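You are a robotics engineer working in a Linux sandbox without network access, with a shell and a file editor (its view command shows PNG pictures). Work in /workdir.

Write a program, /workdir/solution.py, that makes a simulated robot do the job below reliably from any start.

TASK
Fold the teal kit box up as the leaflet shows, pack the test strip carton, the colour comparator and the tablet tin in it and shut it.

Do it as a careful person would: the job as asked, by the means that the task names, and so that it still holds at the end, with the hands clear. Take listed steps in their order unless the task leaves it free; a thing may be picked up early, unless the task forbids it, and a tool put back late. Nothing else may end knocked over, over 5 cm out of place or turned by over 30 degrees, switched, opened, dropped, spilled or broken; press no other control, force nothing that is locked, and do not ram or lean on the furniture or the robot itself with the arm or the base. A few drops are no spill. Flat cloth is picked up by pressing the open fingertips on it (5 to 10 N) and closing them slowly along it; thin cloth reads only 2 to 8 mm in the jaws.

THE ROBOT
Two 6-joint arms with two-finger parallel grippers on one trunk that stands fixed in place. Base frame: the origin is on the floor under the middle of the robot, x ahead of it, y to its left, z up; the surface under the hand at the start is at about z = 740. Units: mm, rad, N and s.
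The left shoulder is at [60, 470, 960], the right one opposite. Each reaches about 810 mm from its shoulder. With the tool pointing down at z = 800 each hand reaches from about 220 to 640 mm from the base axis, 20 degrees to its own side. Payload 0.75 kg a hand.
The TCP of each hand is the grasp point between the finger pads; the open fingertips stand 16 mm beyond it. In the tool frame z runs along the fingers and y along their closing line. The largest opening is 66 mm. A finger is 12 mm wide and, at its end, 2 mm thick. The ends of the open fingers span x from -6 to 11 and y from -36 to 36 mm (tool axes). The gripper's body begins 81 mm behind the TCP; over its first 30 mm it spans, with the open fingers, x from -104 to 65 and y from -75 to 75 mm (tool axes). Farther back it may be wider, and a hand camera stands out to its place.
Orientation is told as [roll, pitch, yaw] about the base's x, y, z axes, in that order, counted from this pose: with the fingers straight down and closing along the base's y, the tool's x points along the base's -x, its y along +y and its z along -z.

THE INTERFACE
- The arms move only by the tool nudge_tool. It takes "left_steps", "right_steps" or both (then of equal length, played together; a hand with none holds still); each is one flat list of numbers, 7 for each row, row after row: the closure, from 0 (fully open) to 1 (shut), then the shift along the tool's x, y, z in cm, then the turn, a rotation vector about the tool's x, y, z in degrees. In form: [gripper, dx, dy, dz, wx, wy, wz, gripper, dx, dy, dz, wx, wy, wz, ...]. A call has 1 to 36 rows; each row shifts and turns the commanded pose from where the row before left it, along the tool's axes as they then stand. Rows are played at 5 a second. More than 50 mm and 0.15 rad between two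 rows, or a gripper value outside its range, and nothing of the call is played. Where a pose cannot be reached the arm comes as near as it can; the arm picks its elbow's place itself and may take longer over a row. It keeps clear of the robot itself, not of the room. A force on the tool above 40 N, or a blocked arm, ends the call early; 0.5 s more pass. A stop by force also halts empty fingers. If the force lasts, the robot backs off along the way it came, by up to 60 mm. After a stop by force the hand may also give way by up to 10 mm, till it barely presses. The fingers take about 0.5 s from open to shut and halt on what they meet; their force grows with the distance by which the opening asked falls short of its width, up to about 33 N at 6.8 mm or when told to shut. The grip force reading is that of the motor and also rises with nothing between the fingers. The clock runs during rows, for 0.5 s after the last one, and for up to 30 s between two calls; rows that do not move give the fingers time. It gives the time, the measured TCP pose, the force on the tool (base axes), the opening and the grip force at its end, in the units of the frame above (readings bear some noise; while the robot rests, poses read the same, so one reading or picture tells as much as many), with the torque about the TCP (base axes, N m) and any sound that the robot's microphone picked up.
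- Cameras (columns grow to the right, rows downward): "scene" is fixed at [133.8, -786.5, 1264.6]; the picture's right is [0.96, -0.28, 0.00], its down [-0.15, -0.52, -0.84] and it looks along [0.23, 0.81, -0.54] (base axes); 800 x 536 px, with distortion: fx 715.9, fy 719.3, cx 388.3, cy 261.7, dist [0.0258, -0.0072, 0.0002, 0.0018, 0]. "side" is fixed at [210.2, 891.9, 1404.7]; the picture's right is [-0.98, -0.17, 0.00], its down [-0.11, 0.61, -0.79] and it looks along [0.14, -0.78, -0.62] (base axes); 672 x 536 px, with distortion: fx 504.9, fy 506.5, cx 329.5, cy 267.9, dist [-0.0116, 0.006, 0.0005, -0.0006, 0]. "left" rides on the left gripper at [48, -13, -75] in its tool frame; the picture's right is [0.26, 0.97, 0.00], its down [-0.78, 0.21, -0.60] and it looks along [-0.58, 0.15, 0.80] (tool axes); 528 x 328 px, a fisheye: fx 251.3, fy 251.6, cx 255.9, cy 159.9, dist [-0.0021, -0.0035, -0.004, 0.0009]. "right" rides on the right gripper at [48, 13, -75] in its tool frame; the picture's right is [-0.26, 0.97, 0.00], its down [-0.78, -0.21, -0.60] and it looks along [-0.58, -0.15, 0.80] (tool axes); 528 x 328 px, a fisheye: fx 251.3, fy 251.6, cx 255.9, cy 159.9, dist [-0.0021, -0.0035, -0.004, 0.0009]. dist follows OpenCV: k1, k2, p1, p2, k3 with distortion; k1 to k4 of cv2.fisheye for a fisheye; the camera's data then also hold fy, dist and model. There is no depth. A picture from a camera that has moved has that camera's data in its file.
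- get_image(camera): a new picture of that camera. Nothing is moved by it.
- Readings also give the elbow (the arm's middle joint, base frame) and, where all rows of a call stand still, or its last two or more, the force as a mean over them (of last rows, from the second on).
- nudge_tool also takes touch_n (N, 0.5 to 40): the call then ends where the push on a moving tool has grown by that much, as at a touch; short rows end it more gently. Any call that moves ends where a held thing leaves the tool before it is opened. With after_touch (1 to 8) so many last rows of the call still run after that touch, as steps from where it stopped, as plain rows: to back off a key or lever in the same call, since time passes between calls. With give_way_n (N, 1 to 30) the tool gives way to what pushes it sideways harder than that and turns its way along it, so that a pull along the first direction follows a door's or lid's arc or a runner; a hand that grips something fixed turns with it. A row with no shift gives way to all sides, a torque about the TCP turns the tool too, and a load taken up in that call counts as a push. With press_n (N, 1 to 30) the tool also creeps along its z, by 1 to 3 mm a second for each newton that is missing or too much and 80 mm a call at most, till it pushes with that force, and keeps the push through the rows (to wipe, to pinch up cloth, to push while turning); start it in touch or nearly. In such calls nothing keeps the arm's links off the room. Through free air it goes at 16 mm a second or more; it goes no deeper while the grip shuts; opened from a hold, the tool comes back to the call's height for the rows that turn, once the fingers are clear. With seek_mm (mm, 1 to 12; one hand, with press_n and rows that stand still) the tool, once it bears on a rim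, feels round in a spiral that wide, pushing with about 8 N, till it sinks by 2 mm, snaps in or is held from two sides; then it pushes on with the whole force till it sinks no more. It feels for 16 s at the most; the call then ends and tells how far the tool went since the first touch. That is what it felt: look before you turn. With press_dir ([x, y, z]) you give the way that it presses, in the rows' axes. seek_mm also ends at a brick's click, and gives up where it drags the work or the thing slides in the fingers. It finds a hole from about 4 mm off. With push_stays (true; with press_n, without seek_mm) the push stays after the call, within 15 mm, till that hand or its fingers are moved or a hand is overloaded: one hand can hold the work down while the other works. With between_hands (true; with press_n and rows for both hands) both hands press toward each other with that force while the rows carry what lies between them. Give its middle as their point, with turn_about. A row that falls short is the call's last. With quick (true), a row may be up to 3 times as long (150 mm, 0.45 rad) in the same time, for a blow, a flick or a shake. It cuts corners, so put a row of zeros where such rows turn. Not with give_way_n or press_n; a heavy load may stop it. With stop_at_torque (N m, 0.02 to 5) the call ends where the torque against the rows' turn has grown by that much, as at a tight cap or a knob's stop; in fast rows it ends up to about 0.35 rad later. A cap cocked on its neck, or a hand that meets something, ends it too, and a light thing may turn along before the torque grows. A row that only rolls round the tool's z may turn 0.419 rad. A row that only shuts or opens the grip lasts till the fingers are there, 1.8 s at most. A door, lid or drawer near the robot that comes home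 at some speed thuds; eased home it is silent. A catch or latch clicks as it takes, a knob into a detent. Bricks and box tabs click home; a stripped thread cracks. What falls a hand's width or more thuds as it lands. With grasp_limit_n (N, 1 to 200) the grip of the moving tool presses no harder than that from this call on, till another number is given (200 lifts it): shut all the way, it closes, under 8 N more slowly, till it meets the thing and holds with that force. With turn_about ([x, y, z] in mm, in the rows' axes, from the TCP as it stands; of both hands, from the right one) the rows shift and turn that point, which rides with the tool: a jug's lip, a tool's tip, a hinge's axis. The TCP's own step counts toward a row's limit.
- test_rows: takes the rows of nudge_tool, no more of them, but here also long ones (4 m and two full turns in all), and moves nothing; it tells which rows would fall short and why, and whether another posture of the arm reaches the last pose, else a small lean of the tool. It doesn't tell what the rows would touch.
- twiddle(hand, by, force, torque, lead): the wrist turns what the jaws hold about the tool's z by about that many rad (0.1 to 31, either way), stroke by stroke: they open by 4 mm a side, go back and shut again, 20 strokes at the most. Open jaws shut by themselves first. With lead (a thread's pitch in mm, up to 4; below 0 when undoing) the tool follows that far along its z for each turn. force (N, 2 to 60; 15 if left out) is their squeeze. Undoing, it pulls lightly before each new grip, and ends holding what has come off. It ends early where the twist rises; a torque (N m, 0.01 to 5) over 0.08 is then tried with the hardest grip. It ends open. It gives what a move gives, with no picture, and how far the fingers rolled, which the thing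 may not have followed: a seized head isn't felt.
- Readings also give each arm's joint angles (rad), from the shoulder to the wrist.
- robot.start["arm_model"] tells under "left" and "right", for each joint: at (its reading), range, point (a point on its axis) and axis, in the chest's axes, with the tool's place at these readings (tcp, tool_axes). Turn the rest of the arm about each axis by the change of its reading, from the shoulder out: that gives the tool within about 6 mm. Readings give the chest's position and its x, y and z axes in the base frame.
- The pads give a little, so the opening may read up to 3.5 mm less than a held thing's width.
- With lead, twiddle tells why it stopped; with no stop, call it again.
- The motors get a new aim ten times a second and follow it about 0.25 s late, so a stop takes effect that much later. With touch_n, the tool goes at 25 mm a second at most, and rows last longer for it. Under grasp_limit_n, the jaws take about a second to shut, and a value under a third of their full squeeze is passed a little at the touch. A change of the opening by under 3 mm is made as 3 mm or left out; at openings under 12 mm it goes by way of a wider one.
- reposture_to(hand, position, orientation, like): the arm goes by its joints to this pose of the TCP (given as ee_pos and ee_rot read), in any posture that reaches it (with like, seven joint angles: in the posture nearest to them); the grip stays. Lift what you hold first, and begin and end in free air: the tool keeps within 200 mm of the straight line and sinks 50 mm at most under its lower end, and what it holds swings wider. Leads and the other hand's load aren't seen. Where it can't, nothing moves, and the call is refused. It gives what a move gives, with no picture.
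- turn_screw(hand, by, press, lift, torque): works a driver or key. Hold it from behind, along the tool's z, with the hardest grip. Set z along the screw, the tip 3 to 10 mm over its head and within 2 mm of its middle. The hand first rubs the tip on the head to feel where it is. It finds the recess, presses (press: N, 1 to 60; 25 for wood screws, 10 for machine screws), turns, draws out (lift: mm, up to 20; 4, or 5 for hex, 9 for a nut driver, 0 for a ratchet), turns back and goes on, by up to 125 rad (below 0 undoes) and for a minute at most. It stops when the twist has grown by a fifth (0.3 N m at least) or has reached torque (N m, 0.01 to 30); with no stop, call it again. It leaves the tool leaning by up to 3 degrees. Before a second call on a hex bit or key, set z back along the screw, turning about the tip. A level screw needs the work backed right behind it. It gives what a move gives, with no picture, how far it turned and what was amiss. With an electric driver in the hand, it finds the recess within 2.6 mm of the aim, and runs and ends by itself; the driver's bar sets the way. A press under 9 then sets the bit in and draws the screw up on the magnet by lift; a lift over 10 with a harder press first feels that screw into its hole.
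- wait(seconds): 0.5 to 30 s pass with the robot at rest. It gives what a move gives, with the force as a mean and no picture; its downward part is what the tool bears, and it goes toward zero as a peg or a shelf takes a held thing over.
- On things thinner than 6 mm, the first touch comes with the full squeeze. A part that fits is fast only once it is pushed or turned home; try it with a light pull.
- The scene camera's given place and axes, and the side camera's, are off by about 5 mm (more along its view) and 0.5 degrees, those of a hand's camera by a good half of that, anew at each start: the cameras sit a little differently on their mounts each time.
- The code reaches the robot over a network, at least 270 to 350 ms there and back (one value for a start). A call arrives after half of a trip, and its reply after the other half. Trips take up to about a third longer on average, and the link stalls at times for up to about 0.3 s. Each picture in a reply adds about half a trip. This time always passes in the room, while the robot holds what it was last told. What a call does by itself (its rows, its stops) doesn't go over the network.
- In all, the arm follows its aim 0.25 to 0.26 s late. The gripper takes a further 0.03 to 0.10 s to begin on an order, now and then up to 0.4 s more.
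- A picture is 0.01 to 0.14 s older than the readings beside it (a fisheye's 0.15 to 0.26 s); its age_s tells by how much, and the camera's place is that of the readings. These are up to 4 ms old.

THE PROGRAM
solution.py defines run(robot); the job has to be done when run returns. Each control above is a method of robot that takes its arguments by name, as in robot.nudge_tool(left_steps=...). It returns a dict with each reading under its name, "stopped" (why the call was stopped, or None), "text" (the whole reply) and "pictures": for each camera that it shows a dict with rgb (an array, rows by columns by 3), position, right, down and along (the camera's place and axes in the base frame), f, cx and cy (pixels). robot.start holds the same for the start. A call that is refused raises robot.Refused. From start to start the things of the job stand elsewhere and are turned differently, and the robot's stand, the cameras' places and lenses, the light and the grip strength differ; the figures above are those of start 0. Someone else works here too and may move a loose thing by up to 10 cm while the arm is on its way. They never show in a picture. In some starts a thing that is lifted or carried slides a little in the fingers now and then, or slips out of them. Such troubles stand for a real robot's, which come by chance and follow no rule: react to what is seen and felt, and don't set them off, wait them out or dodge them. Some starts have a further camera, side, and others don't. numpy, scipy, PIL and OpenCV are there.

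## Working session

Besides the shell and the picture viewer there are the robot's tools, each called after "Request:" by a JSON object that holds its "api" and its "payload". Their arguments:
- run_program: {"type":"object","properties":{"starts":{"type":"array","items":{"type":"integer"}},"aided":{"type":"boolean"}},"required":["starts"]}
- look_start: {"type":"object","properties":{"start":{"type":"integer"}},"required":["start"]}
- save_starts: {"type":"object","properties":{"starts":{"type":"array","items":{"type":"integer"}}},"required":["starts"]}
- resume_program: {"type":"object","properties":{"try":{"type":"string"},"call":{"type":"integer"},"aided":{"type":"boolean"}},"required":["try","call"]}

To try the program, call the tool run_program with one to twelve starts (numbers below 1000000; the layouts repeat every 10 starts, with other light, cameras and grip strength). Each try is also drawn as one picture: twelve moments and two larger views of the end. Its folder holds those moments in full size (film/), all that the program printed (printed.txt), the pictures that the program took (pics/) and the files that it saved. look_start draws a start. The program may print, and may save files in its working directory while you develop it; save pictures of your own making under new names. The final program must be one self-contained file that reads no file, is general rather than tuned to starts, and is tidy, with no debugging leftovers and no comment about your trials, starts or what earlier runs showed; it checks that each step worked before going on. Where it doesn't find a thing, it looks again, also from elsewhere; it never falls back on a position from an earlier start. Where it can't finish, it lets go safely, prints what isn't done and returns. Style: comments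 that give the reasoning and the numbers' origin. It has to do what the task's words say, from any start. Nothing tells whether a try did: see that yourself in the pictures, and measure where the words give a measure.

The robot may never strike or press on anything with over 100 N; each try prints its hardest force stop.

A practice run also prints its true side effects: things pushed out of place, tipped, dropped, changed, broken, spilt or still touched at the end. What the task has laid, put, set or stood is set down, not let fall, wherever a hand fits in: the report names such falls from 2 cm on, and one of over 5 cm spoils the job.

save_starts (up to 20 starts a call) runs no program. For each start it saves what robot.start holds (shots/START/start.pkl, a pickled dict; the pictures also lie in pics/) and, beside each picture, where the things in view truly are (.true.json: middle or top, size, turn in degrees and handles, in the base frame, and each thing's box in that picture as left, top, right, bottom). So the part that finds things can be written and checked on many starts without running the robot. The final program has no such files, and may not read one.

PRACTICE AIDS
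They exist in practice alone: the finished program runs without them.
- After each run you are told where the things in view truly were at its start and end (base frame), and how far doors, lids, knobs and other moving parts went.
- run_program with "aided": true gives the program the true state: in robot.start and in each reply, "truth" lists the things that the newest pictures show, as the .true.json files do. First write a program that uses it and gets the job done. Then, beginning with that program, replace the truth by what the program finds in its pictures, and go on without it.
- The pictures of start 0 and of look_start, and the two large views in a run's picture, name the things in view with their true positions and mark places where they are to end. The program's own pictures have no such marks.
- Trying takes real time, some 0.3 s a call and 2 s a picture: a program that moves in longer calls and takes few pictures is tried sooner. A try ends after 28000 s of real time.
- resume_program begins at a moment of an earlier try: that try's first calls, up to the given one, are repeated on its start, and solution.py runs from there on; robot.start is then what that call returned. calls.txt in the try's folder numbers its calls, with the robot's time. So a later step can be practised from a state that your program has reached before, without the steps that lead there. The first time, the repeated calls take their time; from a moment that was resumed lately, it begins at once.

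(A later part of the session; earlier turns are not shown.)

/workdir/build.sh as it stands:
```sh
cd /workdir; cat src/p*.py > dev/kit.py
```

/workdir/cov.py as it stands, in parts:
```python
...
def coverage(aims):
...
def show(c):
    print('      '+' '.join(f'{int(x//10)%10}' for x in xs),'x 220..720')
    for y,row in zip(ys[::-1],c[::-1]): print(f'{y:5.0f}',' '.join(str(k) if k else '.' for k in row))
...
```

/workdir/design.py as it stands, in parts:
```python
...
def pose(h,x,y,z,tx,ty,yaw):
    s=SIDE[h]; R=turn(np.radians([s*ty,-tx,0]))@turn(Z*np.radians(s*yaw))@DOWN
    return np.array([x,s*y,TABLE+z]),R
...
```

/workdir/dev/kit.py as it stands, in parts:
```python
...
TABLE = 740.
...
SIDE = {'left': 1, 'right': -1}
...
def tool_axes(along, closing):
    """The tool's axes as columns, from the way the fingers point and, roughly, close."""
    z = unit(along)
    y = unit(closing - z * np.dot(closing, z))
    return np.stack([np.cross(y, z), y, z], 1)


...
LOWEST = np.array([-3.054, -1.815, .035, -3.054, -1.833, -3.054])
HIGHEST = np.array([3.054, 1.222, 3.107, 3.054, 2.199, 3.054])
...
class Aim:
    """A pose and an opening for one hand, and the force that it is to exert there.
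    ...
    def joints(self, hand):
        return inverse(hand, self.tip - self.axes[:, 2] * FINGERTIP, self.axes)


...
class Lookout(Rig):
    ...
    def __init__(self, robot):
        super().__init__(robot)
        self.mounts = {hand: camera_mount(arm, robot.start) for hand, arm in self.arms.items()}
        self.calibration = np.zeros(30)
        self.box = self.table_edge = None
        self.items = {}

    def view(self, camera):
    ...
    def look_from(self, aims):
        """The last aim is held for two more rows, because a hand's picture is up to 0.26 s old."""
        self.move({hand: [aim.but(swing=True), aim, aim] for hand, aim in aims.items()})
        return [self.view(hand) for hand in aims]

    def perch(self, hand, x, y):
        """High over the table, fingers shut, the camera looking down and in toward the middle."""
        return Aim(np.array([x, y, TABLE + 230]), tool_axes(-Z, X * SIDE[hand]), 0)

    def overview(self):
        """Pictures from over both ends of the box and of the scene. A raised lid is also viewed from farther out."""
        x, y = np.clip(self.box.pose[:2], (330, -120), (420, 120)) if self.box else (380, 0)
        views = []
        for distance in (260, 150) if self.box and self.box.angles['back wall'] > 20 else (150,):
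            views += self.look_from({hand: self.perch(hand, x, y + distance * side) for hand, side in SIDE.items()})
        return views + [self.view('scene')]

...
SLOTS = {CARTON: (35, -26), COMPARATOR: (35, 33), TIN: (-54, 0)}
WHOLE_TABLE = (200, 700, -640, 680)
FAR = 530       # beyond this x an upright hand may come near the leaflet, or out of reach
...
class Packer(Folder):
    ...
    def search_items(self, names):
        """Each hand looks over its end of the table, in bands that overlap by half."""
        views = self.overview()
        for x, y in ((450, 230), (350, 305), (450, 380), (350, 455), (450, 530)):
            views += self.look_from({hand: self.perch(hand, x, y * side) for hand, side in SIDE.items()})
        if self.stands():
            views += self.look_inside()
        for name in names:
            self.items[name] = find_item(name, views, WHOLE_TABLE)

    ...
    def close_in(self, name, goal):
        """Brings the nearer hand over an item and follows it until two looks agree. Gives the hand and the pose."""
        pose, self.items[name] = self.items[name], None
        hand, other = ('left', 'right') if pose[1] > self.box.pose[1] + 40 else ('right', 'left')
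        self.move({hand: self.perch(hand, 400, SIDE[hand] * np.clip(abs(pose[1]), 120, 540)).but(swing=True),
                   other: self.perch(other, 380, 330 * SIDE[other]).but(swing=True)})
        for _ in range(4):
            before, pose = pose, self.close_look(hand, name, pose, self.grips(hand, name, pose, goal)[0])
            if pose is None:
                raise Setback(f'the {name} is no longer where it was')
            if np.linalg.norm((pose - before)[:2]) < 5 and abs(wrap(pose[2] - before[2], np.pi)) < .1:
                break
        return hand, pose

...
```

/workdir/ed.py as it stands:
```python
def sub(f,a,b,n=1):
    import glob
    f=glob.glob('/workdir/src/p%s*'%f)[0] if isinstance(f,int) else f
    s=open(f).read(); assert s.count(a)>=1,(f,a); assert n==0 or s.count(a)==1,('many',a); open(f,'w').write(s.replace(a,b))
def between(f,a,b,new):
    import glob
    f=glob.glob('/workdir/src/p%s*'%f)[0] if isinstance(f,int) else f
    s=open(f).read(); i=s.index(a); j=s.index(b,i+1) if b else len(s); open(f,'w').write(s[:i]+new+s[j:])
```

```bash
cd /workdir; cat > /tmp/c2.py <<'E'
import sys; sys.path.insert(0,'/workdir')
from cov import *
def perch(hand,x,y):
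    near=np.clip(y,-530,530)
    return Aim(np.array([x,near,TABLE+230]),tool_axes([0,y-near,-230],X*SIDE[hand]),0)
for par in (0,1):
    A=[(h,perch(h,400+60*(-1)**(k+par),y*s)) for k,y in enumerate(range(200,721,40)) for h,s in SIDE.items()]
    A+=[(h,perch(h,380,y*s)) for y in (260,150) for h,s in SIDE.items()]
    show(coverage(A))
for h,a in A[::2]: print(a.tip,np.round(a.joints(h),2), np.round(np.minimum(a.joints(h)-LOWEST,HIGHEST-a.joints(h)).min(),2))
E
python3 /tmp/c2.py
```

```text
      2 4 6 8 0 2 4 6 8 0 2 4 6 8 0 2 4 6 8 0 2 4 6 8 0 2 x 220..720
  690 1 1 1 1 1 1 1 1 1 1 1 1 2 3 3 3 3 3 3 3 4 3 2 2 2 2
  660 1 1 1 1 1 1 1 1 2 3 3 3 3 3 3 3 3 4 4 4 5 5 3 2 2 2
  630 1 1 2 2 3 3 3 2 2 2 3 3 3 3 4 4 5 5 5 5 5 6 3 2 3 3
  600 2 2 2 3 2 2 2 2 2 2 2 3 3 4 4 4 5 5 5 6 6 7 6 3 3 3
  570 2 2 1 3 3 3 2 3 3 3 3 3 3 3 3 3 4 5 6 6 6 6 7 3 3 4
  540 2 2 2 2 3 3 2 2 2 2 2 2 1 2 3 4 5 5 5 5 6 6 6 3 3 3
  510 1 1 1 2 2 2 2 1 2 2 3 3 3 3 3 3 3 3 4 4 6 6 5 3 3 3
  480 1 1 1 2 2 3 2 2 2 2 2 2 2 2 3 4 4 5 5 5 5 5 4 2 3 3
  450 2 2 1 2 2 2 2 2 2 2 2 1 2 3 3 3 3 4 5 6 6 5 5 3 3 3
  420 1 1 1 3 3 3 2 2 3 2 2 3 3 3 3 3 3 4 4 5 5 5 5 3 3 3
  390 1 1 2 4 3 3 2 2 2 2 2 2 2 1 2 3 5 5 5 5 5 6 5 3 4 3
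  360 2 2 1 2 2 2 2 2 2 2 1 3 3 3 3 3 3 3 4 7 6 7 6 4 4 3
  330 1 1 1 3 3 2 2 3 2 2 2 2 3 3 3 3 5 5 6 6 6 6 5 4 4 4
  300 2 2 2 3 2 2 2 2 2 2 2 2 1 3 4 4 5 6 6 6 6 5 5 5 4 3
  270 1 1 1 2 2 2 2 1 2 3 4 4 4 4 4 4 4 4 4 4 5 7 6 5 5 3
  240 2 2 2 4 3 4 4 4 3 3 3 3 3 4 4 4 4 5 6 6 6 5 5 4 5 3
  210 3 3 2 3 3 3 3 3 3 2 2 1 2 3 3 4 4 5 6 6 6 5 4 4 3 2
  180 2 2 2 4 4 4 2 2 2 1 1 2 3 3 3 4 4 4 4 4 4 4 4 3 3 2
  150 2 2 2 4 2 2 1 2 2 2 2 2 2 1 1 2 3 3 3 4 4 3 3 2 2 1
  120 2 2 1 2 2 2 2 2 2 2 1 1 1 1 1 1 1 1 2 3 2 2 2 2 1 1
   90 1 1 1 2 2 2 2 2 . . . . . 1 1 1 1 1 1 1 1 1 1 2 1 1
   60 1 1 1 2 1 1 . . . . . . . . . . . 1 1 1 1 1 1 . . .
   30 1 1 1 1 . . . . . . . . . . . . . . . . 1 1 . . . .
    0 . . . . . . . . . . . . . . . . . . . . . . . . . .
  -30 . . . . . . . . . . . . . . . . . . . . . . . . . .
  -60 1 1 2 1 1 . . . . . . . . . . . . . . 1 1 1 1 1 . .
  -90 1 1 2 2 2 1 1 . . . . . . . . 1 1 1 1 1 1 1 1 1 1 .
 -120 1 1 2 2 2 2 2 2 2 2 . 1 1 1 1 1 1 1 1 1 1 1 2 2 2 1
 -150 2 1 3 1 1 1 2 2 2 2 2 2 1 1 1 1 1 2 3 3 3 3 3 2 2 1
 -180 2 2 4 4 4 3 1 2 1 1 1 2 2 3 3 3 3 3 4 4 4 4 4 3 2 2
 -210 2 2 4 3 3 3 3 3 1 2 1 1 2 2 3 4 4 4 4 4 5 5 5 4 4 2
 -240 2 2 4 4 3 3 3 3 3 3 3 3 3 2 2 2 4 5 6 6 6 6 5 4 4 2
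 -270 2 1 2 2 2 2 1 2 3 3 3 3 4 4 4 4 4 4 4 4 5 6 6 5 4 3
 -300 2 2 3 2 2 2 2 2 2 2 2 1 1 3 4 4 4 4 4 6 6 6 5 5 4 3
 -330 2 1 3 3 2 1 2 2 2 2 2 2 2 2 1 3 5 5 6 6 6 6 6 3 3 3
 -360 1 1 2 2 2 2 2 1 1 1 2 3 3 3 3 3 3 3 3 5 5 6 6 4 4 3
 -390 1 2 4 2 2 2 2 2 2 2 2 2 1 1 2 3 3 4 5 5 5 7 5 3 3 3
 -420 1 1 3 3 3 2 1 2 2 2 2 2 2 3 3 3 3 4 4 5 5 5 5 2 2 3
 -450 1 1 2 2 2 2 2 2 1 2 1 1 3 3 3 3 3 3 3 4 4 5 5 3 3 3
 -480 1 1 2 3 2 2 2 2 2 2 2 2 2 1 1 2 4 5 5 5 5 5 5 2 2 3
 -510 1 1 1 2 2 2 1 2 2 2 2 3 3 3 3 3 3 3 4 4 5 5 5 3 3 3
 -540 2 2 3 3 2 2 2 2 2 2 2 1 1 2 3 3 3 4 5 5 6 6 5 3 3 3
 -570 1 1 2 3 3 2 2 3 3 2 2 2 2 3 3 3 4 4 5 5 5 5 4 3 3 4
 -600 2 2 3 3 2 2 2 2 2 2 2 4 3 3 3 3 4 4 5 6 6 7 4 3 3 3
 -630 1 2 2 2 3 3 2 2 2 2 2 3 3 3 4 4 5 5 5 5 5 5 2 2 3 3
 -660 1 1 1 1 1 1 1 2 2 3 3 3 3 3 3 3 3 4 4 5 4 3 2 2 2 2
      2 4 6 8 0 2 4 6 8 0 2 4 6 8 0 2 4 6 8 0 2 4 6 8 0 2 x 220..720
  690 . . . . . . 1 2 2 2 2 2 2 2 2 2 3 3 4 4 4 3 2 2 2 2
  660 . . 2 2 2 2 2 2 2 2 2 2 2 2 3 4 4 4 4 4 5 5 3 3 3 3
  630 1 1 2 2 2 2 2 2 2 2 4 4 4 3 3 3 4 4 5 5 6 6 5 3 3 3
  600 1 1 2 3 3 3 3 3 3 3 3 3 3 3 3 4 4 5 5 6 6 6 6 3 3 4
  570 2 2 2 3 3 3 3 3 2 2 2 2 2 3 4 4 5 5 5 6 6 6 7 4 4 4
  540 1 1 1 2 2 3 2 2 3 2 3 3 3 3 3 3 3 4 4 5 5 6 6 3 3 3
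  510 1 1 2 3 3 3 2 2 2 2 2 2 2 1 3 3 5 5 5 5 5 6 4 2 3 3
  480 1 1 1 2 2 2 2 2 2 2 1 3 3 3 3 3 3 3 4 4 5 6 5 3 3 3
  450 1 1 1 3 3 2 2 3 2 2 2 2 3 3 3 3 4 4 5 5 5 5 4 3 3 4
  420 2 2 2 3 2 2 2 2 2 2 2 2 1 2 3 3 4 5 5 5 6 5 5 3 3 3
  390 1 1 1 2 2 2 2 1 2 2 3 3 3 3 3 3 3 3 4 4 5 7 6 4 4 3
  360 1 1 1 3 2 3 3 3 2 2 2 2 2 3 3 4 4 5 5 6 6 5 5 3 4 4
  330 2 2 1 2 2 2 2 2 2 2 2 1 2 3 3 3 4 5 6 7 7 6 6 4 4 3
  300 1 1 1 3 3 3 2 2 3 2 2 3 3 4 4 4 4 5 5 6 6 6 6 5 4 3
  270 1 1 2 4 3 3 2 2 2 3 3 3 3 2 3 4 6 6 6 6 6 6 6 4 4 2
  240 3 3 2 3 3 3 3 3 3 3 2 4 4 4 4 4 4 4 6 7 6 6 5 4 4 2
  210 2 2 2 4 4 3 3 4 3 2 2 2 4 4 4 5 5 5 5 5 5 5 4 4 3 2
  180 3 3 3 4 3 3 2 2 2 2 2 2 2 2 2 3 4 5 5 5 5 4 4 2 2 1
  150 2 2 2 3 2 2 2 2 2 2 2 2 2 2 2 2 2 2 2 3 3 4 3 2 2 1
  120 2 2 2 3 2 2 2 2 1 1 1 1 1 2 2 2 2 2 2 2 2 1 1 1 1 1
   90 2 2 1 1 1 1 1 1 . . . . . 1 1 1 1 2 2 2 2 1 1 1 . .
   60 1 1 1 1 1 1 . . . . . . . . . . . 1 1 1 1 1 1 . . .
   30 1 1 1 1 . . . . . . . . . . . . . . . . 1 1 . . . .
    0 . . . . . . . . . . . . . . . . . . . . . . . . . .
  -30 . . . . . . . . . . . . . . . . . . . . . . . . . .
  -60 1 1 1 1 1 . . . . . . . . . . . . . . 1 1 1 1 1 . .
  -90 1 1 2 1 1 1 1 . . . . . . . . 1 1 1 1 1 2 1 1 1 1 .
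 -120 2 2 3 3 1 1 1 1 1 1 . 1 1 1 1 1 2 2 2 2 2 2 1 1 1 .
 -150 2 1 2 2 2 2 2 2 2 1 1 1 2 2 2 2 2 2 2 2 2 2 3 2 2 1
 -180 2 3 4 3 3 3 2 2 2 2 2 2 2 2 2 2 2 2 3 5 5 5 4 3 2 1
 -210 2 2 4 4 3 2 3 3 2 2 2 2 2 2 2 5 5 5 5 5 5 5 5 3 3 1
 -240 2 2 3 3 3 3 3 2 2 2 3 4 4 4 4 4 4 4 5 5 5 5 6 4 4 2
 -270 2 2 4 2 2 2 2 2 3 3 3 3 2 2 3 4 4 5 6 6 6 7 6 4 3 2
 -300 2 1 3 3 3 2 1 2 2 2 2 2 2 4 4 4 4 5 5 6 6 6 6 4 3 3
 -330 2 2 3 2 2 2 2 2 1 2 1 1 3 3 3 3 4 4 4 5 6 6 6 4 4 3
 -360 2 1 3 3 2 2 2 2 2 2 2 2 2 1 1 2 4 5 5 6 6 6 5 3 3 3
 -390 1 1 2 2 2 2 1 2 2 2 2 2 3 3 3 3 3 3 4 4 5 6 6 4 3 3
 -420 1 2 2 2 2 2 2 2 2 2 2 1 1 2 3 3 3 3 3 5 6 6 4 3 3 3
 -450 1 1 2 3 2 1 2 2 2 2 2 2 2 2 1 3 4 4 5 5 5 5 5 2 2 3
 -480 1 1 2 2 2 2 2 1 1 1 2 3 3 3 3 3 3 3 3 4 4 5 5 3 3 3
 -510 1 2 3 3 2 2 2 2 2 2 2 2 1 1 2 3 3 5 5 5 5 6 5 2 3 3
 -540 1 1 2 3 3 2 2 2 3 2 2 2 3 3 3 3 3 4 4 5 5 5 5 3 3 3
 -570 2 2 3 3 3 2 2 2 2 2 2 1 2 3 3 3 3 4 4 6 6 6 5 3 3 3
 -600 1 1 3 3 3 4 3 3 3 3 2 2 3 3 3 4 4 5 5 5 5 5 4 3 3 4
 -630 1 1 2 2 2 2 2 2 2 2 4 4 3 3 3 3 3 4 5 5 6 5 4 3 3 3
 -660 . 2 2 2 2 2 2 2 2 2 2 2 2 3 3 4 4 4 4 4 5 3 2 3 3 3
[340. 200. 970.] [ 0.8  0.1  1.7 -0.   1.4 -0.8] 0.84
[460. 240. 970.] [ 0.5  0.4  1.3 -0.   1.5 -1.1] 0.74
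[340. 280. 970.] [ 0.6 -0.   1.9 -0.   1.3 -1. ] 0.88
[460. 320. 970.] [ 0.4  0.2  1.5 -0.   1.4 -1.2] 0.8
[340. 360. 970.] [ 0.4 -0.2  2.  -0.   1.3 -1.2] 0.9
[460. 400. 970.] [ 0.2  0.2  1.6 -0.   1.4 -1.4] 0.83
[340. 440. 970.] [ 0.1 -0.2  2.1 -0.   1.3 -1.5] 0.9
[460. 480. 970.] [-0.   0.2  1.6 -0.   1.4 -1.6] 0.83
[340. 520. 970.] [-0.2 -0.2  2.  -0.   1.3 -1.8] 0.9
[460. 530. 970.] [-0.1  0.2  1.6 -0.1  1.4 -1.6] 0.85
[340. 530. 970.] [ 0.  -0.2  2.1 -0.3  1.3 -1.5] 0.91
[460. 530. 970.] [ 0.1  0.2  1.7 -0.5  1.4 -1.4] 0.84
[340. 530. 970.] [ 0.2 -0.2  2.1 -0.6  1.4 -1.2] 0.85
[460. 530. 970.] [ 0.2  0.2  1.7 -0.7  1.4 -1.2] 0.78
[380. 260. 970.] [ 0.6  0.1  1.7 -0.   1.4 -1. ] 0.85
[380. 150. 970.] [ 0.8  0.3  1.4 -0.   1.4 -0.8] 0.75
```

```bash
cd /workdir; python3 - <<'E'
from ed import *
sub(4,'''        """High over the table, fingers shut, the camera looking down and in toward the middle."""
        return Aim(np.array([x, y, TABLE + 230]), tool_axes(-Z, X * SIDE[hand]), 0)
''','''        """High over the table, fingers shut, the camera looking down and in toward the middle.

        The hand stays 250 mm clear of the scene camera's y; to point farther out, it leans.
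        """
        near = np.clip(y, -530, 530)
        return Aim(np.array([x, near, TABLE + 230]), tool_axes([0, y - near, -230], X * SIDE[hand]), 0)
''')
sub(4,'''        self.items = {}
''','''        self.items, self.searches = {}, 0
''')
sub(6,'''        """Each hand looks over its end of the table, in bands that overlap by half."""
        views = self.overview()
        for x, y in ((450, 230), (350, 305), (450, 380), (350, 455), (450, 530)):
            views += self.look_from({hand: self.perch(hand, x, y * side) for hand, side in SIDE.items()})
''','''        """Each hand looks over its end of the table in a zigzag, which the next search takes the other way round.

        A picture shows a band 130 mm wide beside the fingers, so at steps of 40 mm each item is whole in one.
        """
        views, self.searches = self.overview(), self.searches + 1
        for k, y in enumerate(range(200, 721, 40), self.searches):
            x = (340, 460)[k % 2]
            views += self.look_from({hand: self.perch(hand, x, y * side) for hand, side in SIDE.items()})
''')
sub(6,'np.clip(abs(pose[1]), 120, 540)','np.clip(abs(pose[1]), 120, 530)')
sub(6,'WHOLE_TABLE = (200, 700, -640, 680)','WHOLE_TABLE = (200, 700, -680, 680)')
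E
sh build.sh; cp dev/kit.py solution.py; diff keep/kit_1310.py solution.py; python3 -c "import solution"; awk 'length>120' solution.py | wc -l; cat dev/shim.py | head -80
```

```text
830c830
<         self.items = {}
---
>         self.items, self.searches = {}, 0
841,842c841,846
<         """High over the table, fingers shut, the camera looking down and in toward the middle."""
<         return Aim(np.array([x, y, TABLE + 230]), tool_axes(-Z, X * SIDE[hand]), 0)
---
>         """High over the table, fingers shut, the camera looking down and in toward the middle.
> 
>         The hand stays 250 mm clear of the scene camera's y; to point farther out, it leans.
>         """
>         near = np.clip(y, -530, 530)
>         return Aim(np.array([x, near, TABLE + 230]), tool_axes([0, y - near, -230], X * SIDE[hand]), 0)
1350c1354
< WHOLE_TABLE = (200, 700, -640, 680)
---
> WHOLE_TABLE = (200, 700, -680, 680)
1380,1382c1384,1390
<         """Each hand looks over its end of the table, in bands that overlap by half."""
<         views = self.overview()
<         for x, y in ((450, 230), (350, 305), (450, 380), (350, 455), (450, 530)):
---
>         """Each hand looks over its end of the table in a zigzag, which the next search takes the other way round.
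> 
>         A picture shows a band 130 mm wide beside the fingers, so at steps of 40 mm each item is whole in one.
>         """
>         views, self.searches = self.overview(), self.searches + 1
>         for k, y in enumerate(range(200, 721, 40), self.searches):
>             x = (340, 460)[k % 2]
1437c1445
<         self.move({hand: self.perch(hand, 400, SIDE[hand] * np.clip(abs(pose[1]), 120, 540)).but(swing=True),
---
>         self.move({hand: self.perch(hand, 400, SIDE[hand] * np.clip(abs(pose[1]), 120, 530)).but(swing=True),
0
"""dev only: logging, records, checkpoints"""
import pickle, os, sys, time, zlib
import kit
from kit import *
from scipy.spatial import cKDTree
np.set_printoptions(precision=1,suppress=True,linewidth=200)
LOG=open('log.txt','w')
def log(*a): print(*a,file=LOG,flush=True)
AB={'near side':'LS','far side':'RS','near front ear':'LFE','far front ear':'RFE','near back ear':'LBE','far back ear':'RBE','front wall':'FW','wall top':'WT','inner wall':'IW','back wall':'BW','lid':'LID','near wing':'LW','far wing':'RW','flap':'FL'}
TN={'left side':'near side','right side':'far side','left front ear':'near front ear','right front ear':'far front ear','left back ear':'near back ear','right back ear':'far back ear','left lid wing':'near wing','right lid wing':'far wing','lid flap':'flap'}
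def _box(x,y,z,n=4): return np.array([[a,b,c] for a in np.linspace(*x,n) for b in np.linspace(*y,n) for c in np.linspace(*z,n)])
def cloud(h,q,w):
    p,R=forward(h,q); wr=p-R[:,2]*200; el=shoulder(h)+turn(-SIDE[h]*q[0]*Z)@turn((q[1]+CRANK)*Y)@Z*UPPER_ARM; P=[]
    for sg in (-1,1):
        for z in np.linspace(16,-45,9):
            u=(16-z)/61; P+=[[x,sg*(w/2+y),z] for x in (-6-18*u,0,6+22*u) for y in (0,2+20*u)]
        P+=list(_box((-20,20),(sg*w/2,sg*(w/2+40)),(-60,-81),3))
    P=np.r_[P,_box((-22,30),(-68,68),(-81,-111),6),_box((-25,30),(-30,30),(-111,-200),5),_box((-106,-55),(-22,22),(-100,-140)),_box((40,64),(-13*SIDE[h]-11,-13*SIDE[h]+11),(-68,-92),3)]
    P=P@R.T+p; d=unit(el-wr); a=unit(np.cross(d,Z)); b=np.cross(d,a)
    return np.r_[P,[wr+d*t+28*(a*np.cos(f)+b*np.sin(f)) for t in np.arange(-20,300,20) for f in np.arange(8)*np.pi/4]]
I=lambda v:','.join(str(int(round(x))) for x in v)
class Shim:
    verbose=True; check=False; sliding=False
    def setup(s,resume=None):
        s.n=0; s.T={}; s.A={}; s.shown={}; s.pics=[]; s.marks={}; s.t0=time.process_time()
        if resume:
            run,n=resume; st=pickle.loads(pickle.load(open(f'/workdir/runs/{run}/marks.pkl','rb'))[n]); vars(s).update(st); s.pics=[]; s.marks={}
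        s.truth(s.robot.start); return s
    def truth(s,r):
        for t in r.get('truth',[]):
            k=t['name'].replace('teal kit box ',''); k=TN.get(k,k); o=s.T.get(k); s.T[k]=t
            if o and k in('teal kit box',*SIZE):
                d=np.subtract(t['centre'],o['centre']); busy=s.holding or s.carrying or min(fingertips(h,a.q)[0][2] for h,a in s.arms.items())<775
                if np.linalg.norm(d)>12 and not busy and s.n-o.get('n',0)<3 and not(k=='teal kit box' and s.sliding): log(s.n,'  MOVED',k,I(d),'to',I(t['centre']),round(t['yaw']))
            t['n']=s.n
            if k in AB: s.A[k]=t['now']
    def tpose(s):
        t=s.T.get('teal kit box'); return None if t is None else np.array([*t['centre'][:2],np.radians(t['yaw'])])
    def changes(s):
        out=[]
        for k,v in s.A.items():
            if abs(v-s.shown.get(k,0))>=2: s.shown[k]=v; out.append(f'{AB[k]}={v:.0f}')
        for k in ('teal kit box',CARTON,TIN,COMPARATOR):
            if k in s.T:
                t=s.T[k]; b=np.array([*t['centre'],t['yaw'],t['tilt']])
                if np.abs(b-s.shown.get(k,0)).max()>2.5: s.shown[k]=b; out.append(f"{k.split()[-1][:4]}=[{I(b)}]")
        return ' '.join(out)
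    def call(s,control,**a):
        r=super().call(control,**a); s.n+=1; s.truth(r)
        if r.get('stopped'): log(s.n,'  STOP',r['stopped'][:100])
        for k in r:
            if k=='heard' or 'out of reach' in k: log(s.n,'  NOTE',k,str(r[k])[:100])
        return r
    def view(s,camera):
        v=super().view(camera); s.pics.append(dict(n=s.n,camera=camera,picture=v.picture,A=dict(s.A),T=dict(s.T),cal=s.calibration.copy(),box=s.box and (s.box.pose,s.box.angles))); v.n=s.n; s.lastv=v; return v
    def move(s,paths,*a,**k):
        f=sys._getframe(1); tag=f'{f.f_code.co_name}:{f.f_lineno}'; s.trace={h:[] for h in SIDE}
        try: super().move(paths,*a,**k)
        finally:
            h=next((h for h in paths if h not in s.holding),list(paths)[0]); c=s.changes()
            if s.box and s.verbose and (c or s.verbose>1):
                arm=s.arms[h]; B=s.box.axes; p=fingertips(h,arm.read_joints(s.reading)+arm.offsets)[0]; aim=paths[h][-1] if isinstance(paths[h],list) else paths[h]
                log(s.n,tag,f"{h[0]} p={I(B.T@(p-s.box.origin))} e={I(B.T@(p-aim.tip))} w={s.width(h):.0f}",c)
    def mark(s,tag=''):
        s.marks[s.n]=pickle.dumps({k:v for k,v in vars(s).items() if k not in('robot','pics','marks','lastv')}); log(s.n,'MARK',tag,f"t={s.reading['time_s']:.0f}")
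    def save(s):
        pickle.dump(s.marks,open('marks.pkl','wb')); pickle.dump(dict(pics=s.pics,mounts=s.mounts,cal=s.calibration),open('pics.pkl','wb')); log('cpu',round(time.process_time()-s.t0),'calls',s.n)
class Fake:
    """stands in for the robot: the arms go where they are told; reports clearances"""
    def __init__(s,start):
        s.start=start; s.r={k:v for k,v in start.items() if k!='pictures'}; s.r['stopped']=None; s.warn=[]
        s.pose={h:(np.array(start[h+'_ee_pos'],float),Rotation.from_euler('xyz',start[h+'_ee_rot']).as_matrix()@DOWN) for h in SIDE}; s.w={h:66 for h in SIDE}; s.job=None; s.q={}
    def wait(s,**k): return s.r
    def nudge_tool(s,**k):
        rows={h:np.reshape(k[h+'_steps'],(-1,7)) for h in SIDE if h+'_steps' in k}; W=dict(reach=0,gap=999,j5=9,lim=9,body=999,table=999,easel=999,card=999,jump=0)
        for i in range(len(next(iter(rows.values())))):
            for h,r in rows.items():
                p,R=s.pose[h]; p,R=s.pose[h]=(p+R@r[i,1:4]*10,R@turn(np.radians(r[i,4:]))); s.w[h]=66*(1-r[i,0]); q=inverse(h,p,R)
                W['jump']=max(W['jump'],np.abs(q-s.q.get(h,q)).max()); s.q[h]=q
                W['reach']=max(W['reach'],np.linalg.norm(p-R[:,2]*200-shoulder(h))); W['j5']=min(W['j5'],q[4]); W['lim']=min(W['lim'],(q-LOWEST).min(),(HIGHEST-q).min())
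```

Request:
{"api": "run_program", "payload": {"starts": [60,70,71,72,73,74,75,76,77,78,79], "aided": false}}

```text
start 60: the program ran to its end; ended at 1608 s after 601 calls; force stops 0; side effects: none; picture: runs/077_start60/film.png
truly, at the start (base frame, mm): teal kit box middle [334.0, 2.0, 741.0], turned -17.0 degrees; test strip carton middle [312.0, -346.0, 750.0], turned 74.0 degrees; teal kit box inside top [334.0, 4.0, 743.0], turned -17.0 degrees; colour comparator middle [425.0, 517.0, 751.0], turned 155.0 degrees; tablet tin middle [423.0, -353.0, 750.0], turned -89.0 degrees; teal kit box back wall middle [365.0, 106.0, 741.0], turned to -0.0 degrees (shut 90.0, open 0.0); teal kit box left back ear middle [243.0, 143.0, 741.0], turned to 0.0 degrees (shut 90.0, open 0.0); teal kit box lid middle [395.0, 204.0, 741.0], turned to 0.0 degrees (shut 90.0, open 0.0); teal kit box left lid wing middle [284.0, 242.0, 741.0], turned to 0.0 degrees (shut 90.0, open 0.0); teal kit box left side middle [211.0, 40.0, 741.0], turned to 0.0 degrees (shut 90.0, open 0.0); teal kit box wall top middle [293.0, -130.0, 741.0], turned to -0.0 degrees (shut 90.0, open 0.0); teal kit box inner wall middle [284.0, -158.0, 741.0], turned to -0.0 degrees (shut 90.0, open 0.0); teal kit box front wall middle [302.0, -101.0, 741.0], turned to -0.0 degrees (shut 90.0, open 0.0); teal kit box right back ear middle [487.0, 68.0, 741.0], turned to 0.0 degrees (shut 90.0, open 0.0); teal kit box right lid wing middle [509.0, 173.0, 741.0], turned to 0.0 degrees (shut 90.0, open 0.0); teal kit box right front ear middle [424.0, -138.0, 741.0], turned to -0.0 degrees (shut 90.0, open 0.0)
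truly, at the end (base frame, mm): teal kit box middle [362.0, -11.0, 741.0], turned -6.0 degrees; test strip carton middle [397.0, -40.0, 753.0], turned -6.0 degrees; teal kit box inside top [363.0, -9.0, 743.0], turned -6.0 degrees; colour comparator middle [398.0, 20.0, 754.0], turned 174.0 degrees; tablet tin middle [314.0, -5.0, 753.0], turned -88.0 degrees; teal kit box wall top middle [354.0, -89.0, 795.0], turned to 90.3 degrees (shut 90.0, open 0.0); teal kit box front wall middle [354.0, -92.0, 768.0], turned to 89.5 degrees (shut 90.0, open 0.0); teal kit box lid flap middle [355.0, -81.0, 771.0], turned to 85.7 degrees (shut 90.0, open 0.0); teal kit box inner wall middle [354.0, -86.0, 768.0], turned to 90.2 degrees (shut 90.0, open 0.0); teal kit box right front ear middle [426.0, -96.0, 768.0], turned to 89.6 degrees (shut 90.0, open 0.0); teal kit box left front ear middle [282.0, -81.0, 768.0], turned to 89.6 degrees (shut 90.0, open 0.0); teal kit box lid middle [363.0, -4.0, 794.0], turned to 92.8 degrees (shut 90.0, open 0.0); teal kit box right lid wing middle [460.0, -17.0, 773.0], turned to 88.0 degrees (shut 90.0, open 0.0); teal kit box right side middle [464.0, -21.0, 768.0], turned to 89.4 degrees (shut 90.0, open 0.0); teal kit box left lid wing middle [266.0, 4.0, 773.0], turned to 88.5 degrees (shut 90.0, open 0.0); teal kit box left side middle [261.0, 0.0, 768.0], turned to 89.4 degrees (shut 90.0, open 0.0)
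truly, parts that move: teal kit box back wall turns from 90 (shut) to 0 (open) degrees: -0 at the start, -0.2 to 90.5 on the way, 87.6 at the end; teal kit box left back ear turns from 90 (shut) to 0 (open) degrees: 0 at the start, -4.5 to 146 on the way, 89.5 at the end; teal kit box lid turns from 90 (shut) to 0 (open) degrees: 0 at the start, -8.2 to 92.8 on the way, 92.8 at the end; teal kit box left lid wing turns from 90 (shut) to 0 (open) degrees: 0 at the start, 0 to 149.5 on the way, 88.5 at the end; teal kit box left side turns from 90 (shut) to 0 (open) degrees: 0 at the start, 0 to 136.8 on the way, 89.4 at the end; teal kit box wall top turns from 90 (shut) to 0 (open) degrees: -0 at the start, -0 to 106.3 on the way, 90.3 at the end; teal kit box inner wall turns from 90 (shut) to 0 (open) degrees: -0 at the start, -1 to 109.4 on the way, 90.2 at the end; teal kit box front wall turns from 90 (shut) to 0 (open) degrees: -0 at the start, -0 to 90.5 on the way, 89.5 at the end

start 70: the program ran to its end; ended at 1581 s after 592 calls; force stops 0; side effects: none; picture: runs/077_start70/film.png
truly, at the start (base frame, mm): teal kit box middle [334.0, 2.0, 741.0], turned -17.0 degrees; test strip carton middle [312.0, -346.0, 750.0], turned 74.0 degrees; teal kit box inside top [334.0, 4.0, 743.0], turned -17.0 degrees; colour comparator middle [425.0, 517.0, 751.0], turned 155.0 degrees; tablet tin middle [423.0, -353.0, 750.0], turned -89.0 degrees; teal kit box back wall middle [365.0, 106.0, 741.0], turned to -0.0 degrees (shut 90.0, open 0.0); teal kit box right front ear middle [424.0, -138.0, 741.0], turned to -0.0 degrees (shut 90.0, open 0.0); teal kit box inner wall middle [284.0, -158.0, 741.0], turned to -0.0 degrees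 (shut 90.0, open 0.0); teal kit box wall top middle [293.0, -130.0, 741.0], turned to -0.0 degrees (shut 90.0, open 0.0); teal kit box left back ear middle [243.0, 143.0, 741.0], turned to 0.0 degrees (shut 90.0, open 0.0); teal kit box front wall middle [302.0, -101.0, 741.0], turned to -0.0 degrees (shut 90.0, open 0.0); teal kit box lid middle [395.0, 204.0, 741.0], turned to 0.0 degrees (shut 90.0, open 0.0); teal kit box left lid wing middle [284.0, 242.0, 741.0], turned to 0.0 degrees (shut 90.0, open 0.0); teal kit box left side middle [211.0, 40.0, 741.0], turned to 0.0 degrees (shut 90.0, open 0.0); teal kit box right back ear middle [487.0, 68.0, 741.0], turned to 0.0 degrees (shut 90.0, open 0.0); teal kit box right side middle [456.0, -35.0, 741.0], turned to 0.0 degrees (shut 90.0, open 0.0)
truly, at the end (base frame, mm): teal kit box middle [362.0, -6.0, 741.0], turned -7.0 degrees; test strip carton middle [395.0, -37.0, 753.0], turned -7.0 degrees; teal kit box inside top [362.0, -4.0, 743.0], turned -7.0 degrees; colour comparator middle [402.0, 23.0, 754.0], turned 173.0 degrees; tablet tin middle [306.0, 1.0, 753.0], turned -88.0 degrees; teal kit box wall top middle [352.0, -84.0, 794.0], turned to 90.7 degrees (shut 90.0, open 0.0); teal kit box lid flap middle [353.0, -76.0, 773.0], turned to 86.3 degrees (shut 90.0, open 0.0); teal kit box front wall middle [352.0, -87.0, 768.0], turned to 89.5 degrees (shut 90.0, open 0.0); teal kit box inner wall middle [352.0, -81.0, 768.0], turned to 89.7 degrees (shut 90.0, open 0.0); teal kit box right front ear middle [424.0, -93.0, 768.0], turned to 89.6 degrees (shut 90.0, open 0.0); teal kit box left front ear middle [280.0, -75.0, 768.0], turned to 89.6 degrees (shut 90.0, open 0.0); teal kit box lid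 middle [363.0, 1.0, 795.0], turned to 92.2 degrees (shut 90.0, open 0.0); teal kit box right lid wing middle [459.0, -14.0, 774.0], turned to 87.9 degrees (shut 90.0, open 0.0); teal kit box right side middle [463.0, -18.0, 768.0], turned to 89.3 degrees (shut 90.0, open 0.0); teal kit box left lid wing middle [265.0, 10.0, 774.0], turned to 87.9 degrees (shut 90.0, open 0.0); teal kit box left side middle [261.0, 7.0, 768.0], turned to 89.3 degrees (shut 90.0, open 0.0)
truly, parts that move: teal kit box back wall turns from 90 (shut) to 0 (open) degrees: -0 at the start, -0.3 to 90.5 on the way, 87.6 at the end; teal kit box right front ear turns from 90 (shut) to 0 (open) degrees: -0 at the start, -1.4 to 149.5 on the way, 89.6 at the end; teal kit box inner wall turns from 90 (shut) to 0 (open) degrees: -0 at the start, -0 to 110.1 on the way, 89.7 at the end; teal kit box wall top turns from 90 (shut) to 0 (open) degrees: -0 at the start, -0 to 106.2 on the way, 90.7 at the end; teal kit box left back ear turns from 90 (shut) to 0 (open) degrees: 0 at the start, -3.1 to 148.2 on the way, 89.4 at the end; teal kit box front wall turns from 90 (shut) to 0 (open) degrees: -0 at the start, -0 to 90.3 on the way, 89.5 at the end; teal kit box lid turns from 90 (shut) to 0 (open) degrees: 0 at the start, -8.4 to 92.2 on the way, 92.2 at the end; teal kit box left lid wing turns from 90 (shut) to 0 (open) degrees: 0 at the start, -0.2 to 146.6 on the way, 87.9 at the end

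start 71: the program ran to its end; ended at 1745 s after 642 calls; force stops 1, the hardest at 40 N; side effects: none; picture: runs/077_start71/film.png
truly, at the start (base frame, mm): teal kit box middle [410.0, -64.0, 741.0], turned 30.0 degrees; test strip carton middle [358.0, -438.0, 750.0], turned 83.0 degrees; teal kit box inside top [409.0, -62.0, 743.0], turned 30.0 degrees; colour comparator middle [447.0, 292.0, 751.0], turned -91.0 degrees; tablet tin middle [485.0, -324.0, 750.0], turned 111.0 degrees; teal kit box back wall middle [355.0, 30.0, 741.0], turned to -0.0 degrees (shut 90.0, open 0.0); teal kit box lid middle [303.0, 119.0, 741.0], turned to -0.0 degrees (shut 90.0, open 0.0); teal kit box right back ear middle [466.0, 94.0, 741.0], turned to 0.0 degrees (shut 90.0, open 0.0); teal kit box left back ear middle [245.0, -36.0, 741.0], turned to 0.0 degrees (shut 90.0, open 0.0); teal kit box right lid wing middle [402.0, 181.0, 741.0], turned to 0.0 degrees (shut 90.0, open 0.0); teal kit box left lid wing middle [200.0, 62.0, 741.0], turned to 0.0 degrees (shut 90.0, open 0.0); teal kit box left front ear middle [354.0, -221.0, 741.0], turned to -0.0 degrees (shut 90.0, open 0.0); teal kit box right side middle [520.0, 1.0, 741.0], turned to 0.0 degrees (shut 90.0, open 0.0); teal kit box left side middle [299.0, -129.0, 741.0], turned to 0.0 degrees (shut 90.0, open 0.0); teal kit box lid flap middle [253.0, 203.0, 741.0], turned to 0.0 degrees (shut 90.0, open 0.0); teal kit box inner wall middle [495.0, -208.0, 741.0], turned to -0.0 degrees (shut 90.0, open 0.0)
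truly, at the end (base frame, mm): teal kit box middle [367.0, -9.0, 741.0], turned -7.0 degrees; test strip carton middle [399.0, -36.0, 753.0], turned -7.0 degrees; teal kit box inside top [367.0, -7.0, 743.0], turned -7.0 degrees; colour comparator middle [404.0, 19.0, 754.0], turned -7.0 degrees; tablet tin middle [313.0, 0.0, 753.0], turned 111.0 degrees; teal kit box wall top middle [357.0, -87.0, 795.0], turned to 89.8 degrees (shut 90.0, open 0.0); teal kit box front wall middle [357.0, -90.0, 768.0], turned to 89.5 degrees (shut 90.0, open 0.0); teal kit box inner wall middle [358.0, -83.0, 768.0], turned to 89.5 degrees (shut 90.0, open 0.0); teal kit box lid flap middle [358.0, -79.0, 766.0], turned to 85.2 degrees (shut 90.0, open 0.0); teal kit box right front ear middle [429.0, -96.0, 768.0], turned to 89.6 degrees (shut 90.0, open 0.0); teal kit box lid middle [368.0, -2.0, 791.0], turned to 94.5 degrees (shut 90.0, open 0.0); teal kit box left front ear middle [286.0, -78.0, 768.0], turned to 89.6 degrees (shut 90.0, open 0.0); teal kit box right lid wing middle [465.0, -17.0, 771.0], turned to 88.3 degrees (shut 90.0, open 0.0); teal kit box right side middle [468.0, -22.0, 768.0], turned to 89.7 degrees (shut 90.0, open 0.0); teal kit box left lid wing middle [271.0, 7.0, 771.0], turned to 88.1 degrees (shut 90.0, open 0.0); teal kit box left side middle [266.0, 3.0, 768.0], turned to 89.7 degrees (shut 90.0, open 0.0)
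truly, parts that move: teal kit box back wall turns from 90 (shut) to 0 (open) degrees: -0 at the start, -0.3 to 90.5 on the way, 87.7 at the end; teal kit box lid turns from 90 (shut) to 0 (open) degrees: -0 at the start, -8.2 to 94.5 on the way, 94.5 at the end; teal kit box right back ear turns from 90 (shut) to 0 (open) degrees: 0 at the start, -0.5 to 148.3 on the way, 89.5 at the end; teal kit box left back ear turns from 90 (shut) to 0 (open) degrees: 0 at the start, -2.6 to 146.5 on the way, 89.5 at the end; teal kit box right lid wing turns from 90 (shut) to 0 (open) degrees: 0 at the start, 0 to 148.9 on the way, 88.3 at the end; teal kit box left lid wing turns from 90 (shut) to 0 (open) degrees: 0 at the start, 0 to 147.6 on the way, 88.1 at the end; teal kit box left front ear turns from 90 (shut) to 0 (open) degrees: -0 at the start, -2.6 to 147.6 on the way, 89.6 at the end; teal kit box right side turns from 90 (shut) to 0 (open) degrees: 0 at the start, 0 to 134.4 on the way, 89.7 at the end

start 72: the program ran to its end; ended at 1715 s after 660 calls; force stops 0; side effects: none; picture: runs/077_start72/film.png
truly, at the start (base frame, mm): teal kit box middle [346.0, -6.0, 741.0], turned 5.0 degrees; test strip carton middle [358.0, -247.0, 750.0], turned -178.0 degrees; teal kit box inside top [346.0, -4.0, 743.0], turned 5.0 degrees; colour comparator middle [433.0, 404.0, 751.0], turned 116.0 degrees; tablet tin middle [469.0, -274.0, 750.0], turned 74.0 degrees; teal kit box wall top middle [358.0, -144.0, 741.0], turned to -0.0 degrees (shut 90.0, open 0.0); teal kit box front wall middle [355.0, -114.0, 741.0], turned to -0.0 degrees (shut 90.0, open 0.0); teal kit box inner wall middle [360.0, -173.0, 741.0], turned to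 -0.0 degrees (shut 90.0, open 0.0); teal kit box left back ear middle [209.0, 90.0, 741.0], turned to 0.0 degrees (shut 90.0, open 0.0); teal kit box left front ear middle [227.0, -124.0, 741.0], turned to -0.0 degrees (shut 90.0, open 0.0); teal kit box back wall middle [337.0, 102.0, 741.0], turned to -0.0 degrees (shut 90.0, open 0.0); teal kit box left lid wing middle [211.0, 198.0, 741.0], turned to 0.0 degrees (shut 90.0, open 0.0); teal kit box lid middle [328.0, 205.0, 741.0], turned to 0.0 degrees (shut 90.0, open 0.0); teal kit box right front ear middle [483.0, -102.0, 741.0], turned to -0.0 degrees (shut 90.0, open 0.0); teal kit box left side middle [218.0, -17.0, 741.0], turned to 0.0 degrees (shut 90.0, open 0.0); teal kit box lid flap middle [320.0, 303.0, 741.0], turned to 0.0 degrees (shut 90.0, open 0.0)
truly, at the end (base frame, mm): teal kit box middle [367.0, -8.0, 741.0], turned -6.0 degrees; test strip carton middle [397.0, -38.0, 753.0], turned 175.0 degrees; teal kit box inside top [367.0, -6.0, 743.0], turned -6.0 degrees; colour comparator middle [406.0, 22.0, 754.0], turned 173.0 degrees; tablet tin middle [317.0, -1.0, 753.0], turned 76.0 degrees; teal kit box wall top middle [359.0, -86.0, 795.0], turned to 89.0 degrees (shut 90.0, open 0.0); teal kit box front wall middle [358.0, -89.0, 768.0], turned to 89.5 degrees (shut 90.0, open 0.0); teal kit box lid flap middle [359.0, -78.0, 771.0], turned to 85.7 degrees (shut 90.0, open 0.0); teal kit box inner wall middle [359.0, -83.0, 769.0], turned to 91.5 degrees (shut 90.0, open 0.0); teal kit box right front ear middle [431.0, -94.0, 768.0], turned to 89.6 degrees (shut 90.0, open 0.0); teal kit box left front ear middle [287.0, -78.0, 768.0], turned to 89.6 degrees (shut 90.0, open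 0.0); teal kit box lid middle [368.0, -1.0, 794.0], turned to 92.8 degrees (shut 90.0, open 0.0); teal kit box right lid wing middle [465.0, -15.0, 773.0], turned to 88.0 degrees (shut 90.0, open 0.0); teal kit box right side middle [468.0, -19.0, 768.0], turned to 89.4 degrees (shut 90.0, open 0.0); teal kit box left lid wing middle [271.0, 7.0, 773.0], turned to 88.4 degrees (shut 90.0, open 0.0); teal kit box left side middle [266.0, 3.0, 768.0], turned to 89.4 degrees (shut 90.0, open 0.0)
truly, parts that move: teal kit box wall top turns from 90 (shut) to 0 (open) degrees: -0 at the start, -0.3 to 102.6 on the way, 89 at the end; teal kit box front wall turns from 90 (shut) to 0 (open) degrees: -0 at the start, -0.1 to 91.6 on the way, 89.5 at the end; teal kit box inner wall turns from 90 (shut) to 0 (open) degrees: -0 at the start, -0 to 109.5 on the way, 91.5 at the end; teal kit box left back ear turns from 90 (shut) to 0 (open) degrees: 0 at the start, -1.9 to 147.7 on the way, 89.6 at the end; teal kit box left front ear turns from 90 (shut) to 0 (open) degrees: -0 at the start, -1.9 to 147.2 on the way, 89.6 at the end; teal kit box back wall turns from 90 (shut) to 0 (open) degrees: -0 at the start, -0.3 to 90.5 on the way, 87.6 at the end; teal kit box left lid wing turns from 90 (shut) to 0 (open) degrees: 0 at the start, -0.3 to 149.1 on the way, 88.4 at the end; teal kit box lid turns from 90 (shut) to 0 (open) degrees: 0 at the start, -8 to 92.8 on the way, 92.8 at the end

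start 73: the program ran to its end; ended at 1830 s after 703 calls; force stops 0; side effects: none; picture: runs/077_start73/film.png
truly, at the start (base frame, mm): teal kit box middle [451.0, 79.0, 741.0], turned 11.0 degrees; test strip carton middle [594.0, -320.0, 750.0], turned -121.0 degrees; teal kit box inside top [451.0, 81.0, 743.0], turned 11.0 degrees; colour comparator middle [417.0, 489.0, 751.0], turned -21.0 degrees; tablet tin middle [535.0, -223.0, 750.0], turned -105.0 degrees; teal kit box left front ear middle [347.0, -52.0, 741.0], turned to -0.0 degrees (shut 90.0, open 0.0); teal kit box left side middle [326.0, 54.0, 741.0], turned to 0.0 degrees (shut 90.0, open 0.0); teal kit box wall top middle [479.0, -57.0, 741.0], turned to -0.0 degrees (shut 90.0, open 0.0); teal kit box back wall middle [430.0, 185.0, 741.0], turned to -0.0 degrees (shut 90.0, open 0.0); teal kit box inner wall middle [484.0, -85.0, 741.0], turned to -0.0 degrees (shut 90.0, open 0.0); teal kit box front wall middle [473.0, -27.0, 741.0], turned to -0.0 degrees (shut 90.0, open 0.0); teal kit box left back ear middle [305.0, 159.0, 741.0], turned to 0.0 degrees (shut 90.0, open 0.0); teal kit box lid middle [410.0, 286.0, 741.0], turned to 0.0 degrees (shut 90.0, open 0.0); teal kit box left lid wing middle [294.0, 266.0, 741.0], turned to 0.0 degrees (shut 90.0, open 0.0); teal kit box lid flap middle [390.0, 383.0, 741.0], turned to 0.0 degrees (shut 90.0, open 0.0); teal kit box right back ear middle [556.0, 210.0, 741.0], turned to 0.0 degrees (shut 90.0, open 0.0)
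truly, at the end (base frame, mm): teal kit box middle [363.0, -5.0, 741.0], turned -6.0 degrees; test strip carton middle [394.0, -36.0, 753.0], turned 174.0 degrees; teal kit box inside top [363.0, -4.0, 743.0], turned -6.0 degrees; colour comparator middle [400.0, 23.0, 754.0], turned -7.0 degrees; tablet tin middle [315.0, -5.0, 753.0], turned -105.0 degrees; teal kit box wall top middle [355.0, -83.0, 794.0], turned to 91.3 degrees (shut 90.0, open 0.0); teal kit box lid flap middle [356.0, -75.0, 773.0], turned to 87.3 degrees (shut 90.0, open 0.0); teal kit box front wall middle [354.0, -87.0, 768.0], turned to 89.5 degrees (shut 90.0, open 0.0); teal kit box inner wall middle [355.0, -80.0, 768.0], turned to 88.2 degrees (shut 90.0, open 0.0); teal kit box right front ear middle [427.0, -91.0, 768.0], turned to 89.6 degrees (shut 90.0, open 0.0); teal kit box left front ear middle [283.0, -75.0, 768.0], turned to 89.6 degrees (shut 90.0, open 0.0); teal kit box lid middle [364.0, 2.0, 795.0], turned to 92.1 degrees (shut 90.0, open 0.0); teal kit box right lid wing middle [461.0, -12.0, 774.0], turned to 88.0 degrees (shut 90.0, open 0.0); teal kit box right side middle [464.0, -17.0, 768.0], turned to 89.3 degrees (shut 90.0, open 0.0); teal kit box left lid wing middle [266.0, 9.0, 774.0], turned to 88.0 degrees (shut 90.0, open 0.0); teal kit box left side middle [262.0, 6.0, 768.0], turned to 89.3 degrees (shut 90.0, open 0.0)
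truly, parts that move: teal kit box left front ear turns from 90 (shut) to 0 (open) degrees: -0 at the start, -0.1 to 147.1 on the way, 89.6 at the end; teal kit box left side turns from 90 (shut) to 0 (open) degrees: 0 at the start, 0 to 133.8 on the way, 89.3 at the end; teal kit box wall top turns from 90 (shut) to 0 (open) degrees: -0 at the start, -0 to 110 on the way, 91.3 at the end; teal kit box back wall turns from 90 (shut) to 0 (open) degrees: -0 at the start, -0.3 to 90.5 on the way, 87.6 at the end; teal kit box inner wall turns from 90 (shut) to 0 (open) degrees: -0 at the start, -0.6 to 109.1 on the way, 88.2 at the end; teal kit box front wall turns from 90 (shut) to 0 (open) degrees: -0 at the start, -0 to 90.7 on the way, 89.5 at the end; teal kit box left back ear turns from 90 (shut) to 0 (open) degrees: 0 at the start, -0.3 to 147.1 on the way, 89.4 at the end; teal kit box lid turns from 90 (shut) to 0 (open) degrees: 0 at the start, -8.1 to 92.1 on the way, 92.1 at the end

start 74: the program ran to its end; ended at 1722 s after 697 calls; force stops 0; side effects: none; picture: runs/077_start74/film.png
truly, at the start (base frame, mm): teal kit box middle [376.0, -27.0, 741.0], turned -6.0 degrees; test strip carton middle [318.0, -272.0, 750.0], turned -11.0 degrees; teal kit box inside top [376.0, -26.0, 743.0], turned -6.0 degrees; colour comparator middle [326.0, 389.0, 751.0], turned 124.0 degrees; tablet tin middle [527.0, -296.0, 750.0], turned 23.0 degrees; teal kit box back wall middle [387.0, 80.0, 741.0], turned to -0.0 degrees (shut 90.0, open 0.0); teal kit box left back ear middle [259.0, 92.0, 741.0], turned to 0.0 degrees (shut 90.0, open 0.0); teal kit box lid middle [397.0, 183.0, 741.0], turned to 0.0 degrees (shut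 90.0, open 0.0); teal kit box left lid wing middle [280.0, 198.0, 741.0], turned to 0.0 degrees (shut 90.0, open 0.0); teal kit box left side middle [248.0, -15.0, 741.0], turned to 0.0 degrees (shut 90.0, open 0.0); teal kit box right back ear middle [514.0, 67.0, 741.0], turned to 0.0 degrees (shut 90.0, open 0.0); teal kit box right lid wing middle [514.0, 174.0, 741.0], turned to 0.0 degrees (shut 90.0, open 0.0); teal kit box lid flap middle [407.0, 281.0, 741.0], turned to 0.0 degrees (shut 90.0, open 0.0); teal kit box inner wall middle [359.0, -194.0, 741.0], turned to -0.0 degrees (shut 90.0, open 0.0); teal kit box wall top middle [362.0, -165.0, 741.0], turned to -0.0 degrees (shut 90.0, open 0.0); teal kit box right side middle [503.0, -40.0, 741.0], turned to 0.0 degrees (shut 90.0, open 0.0)
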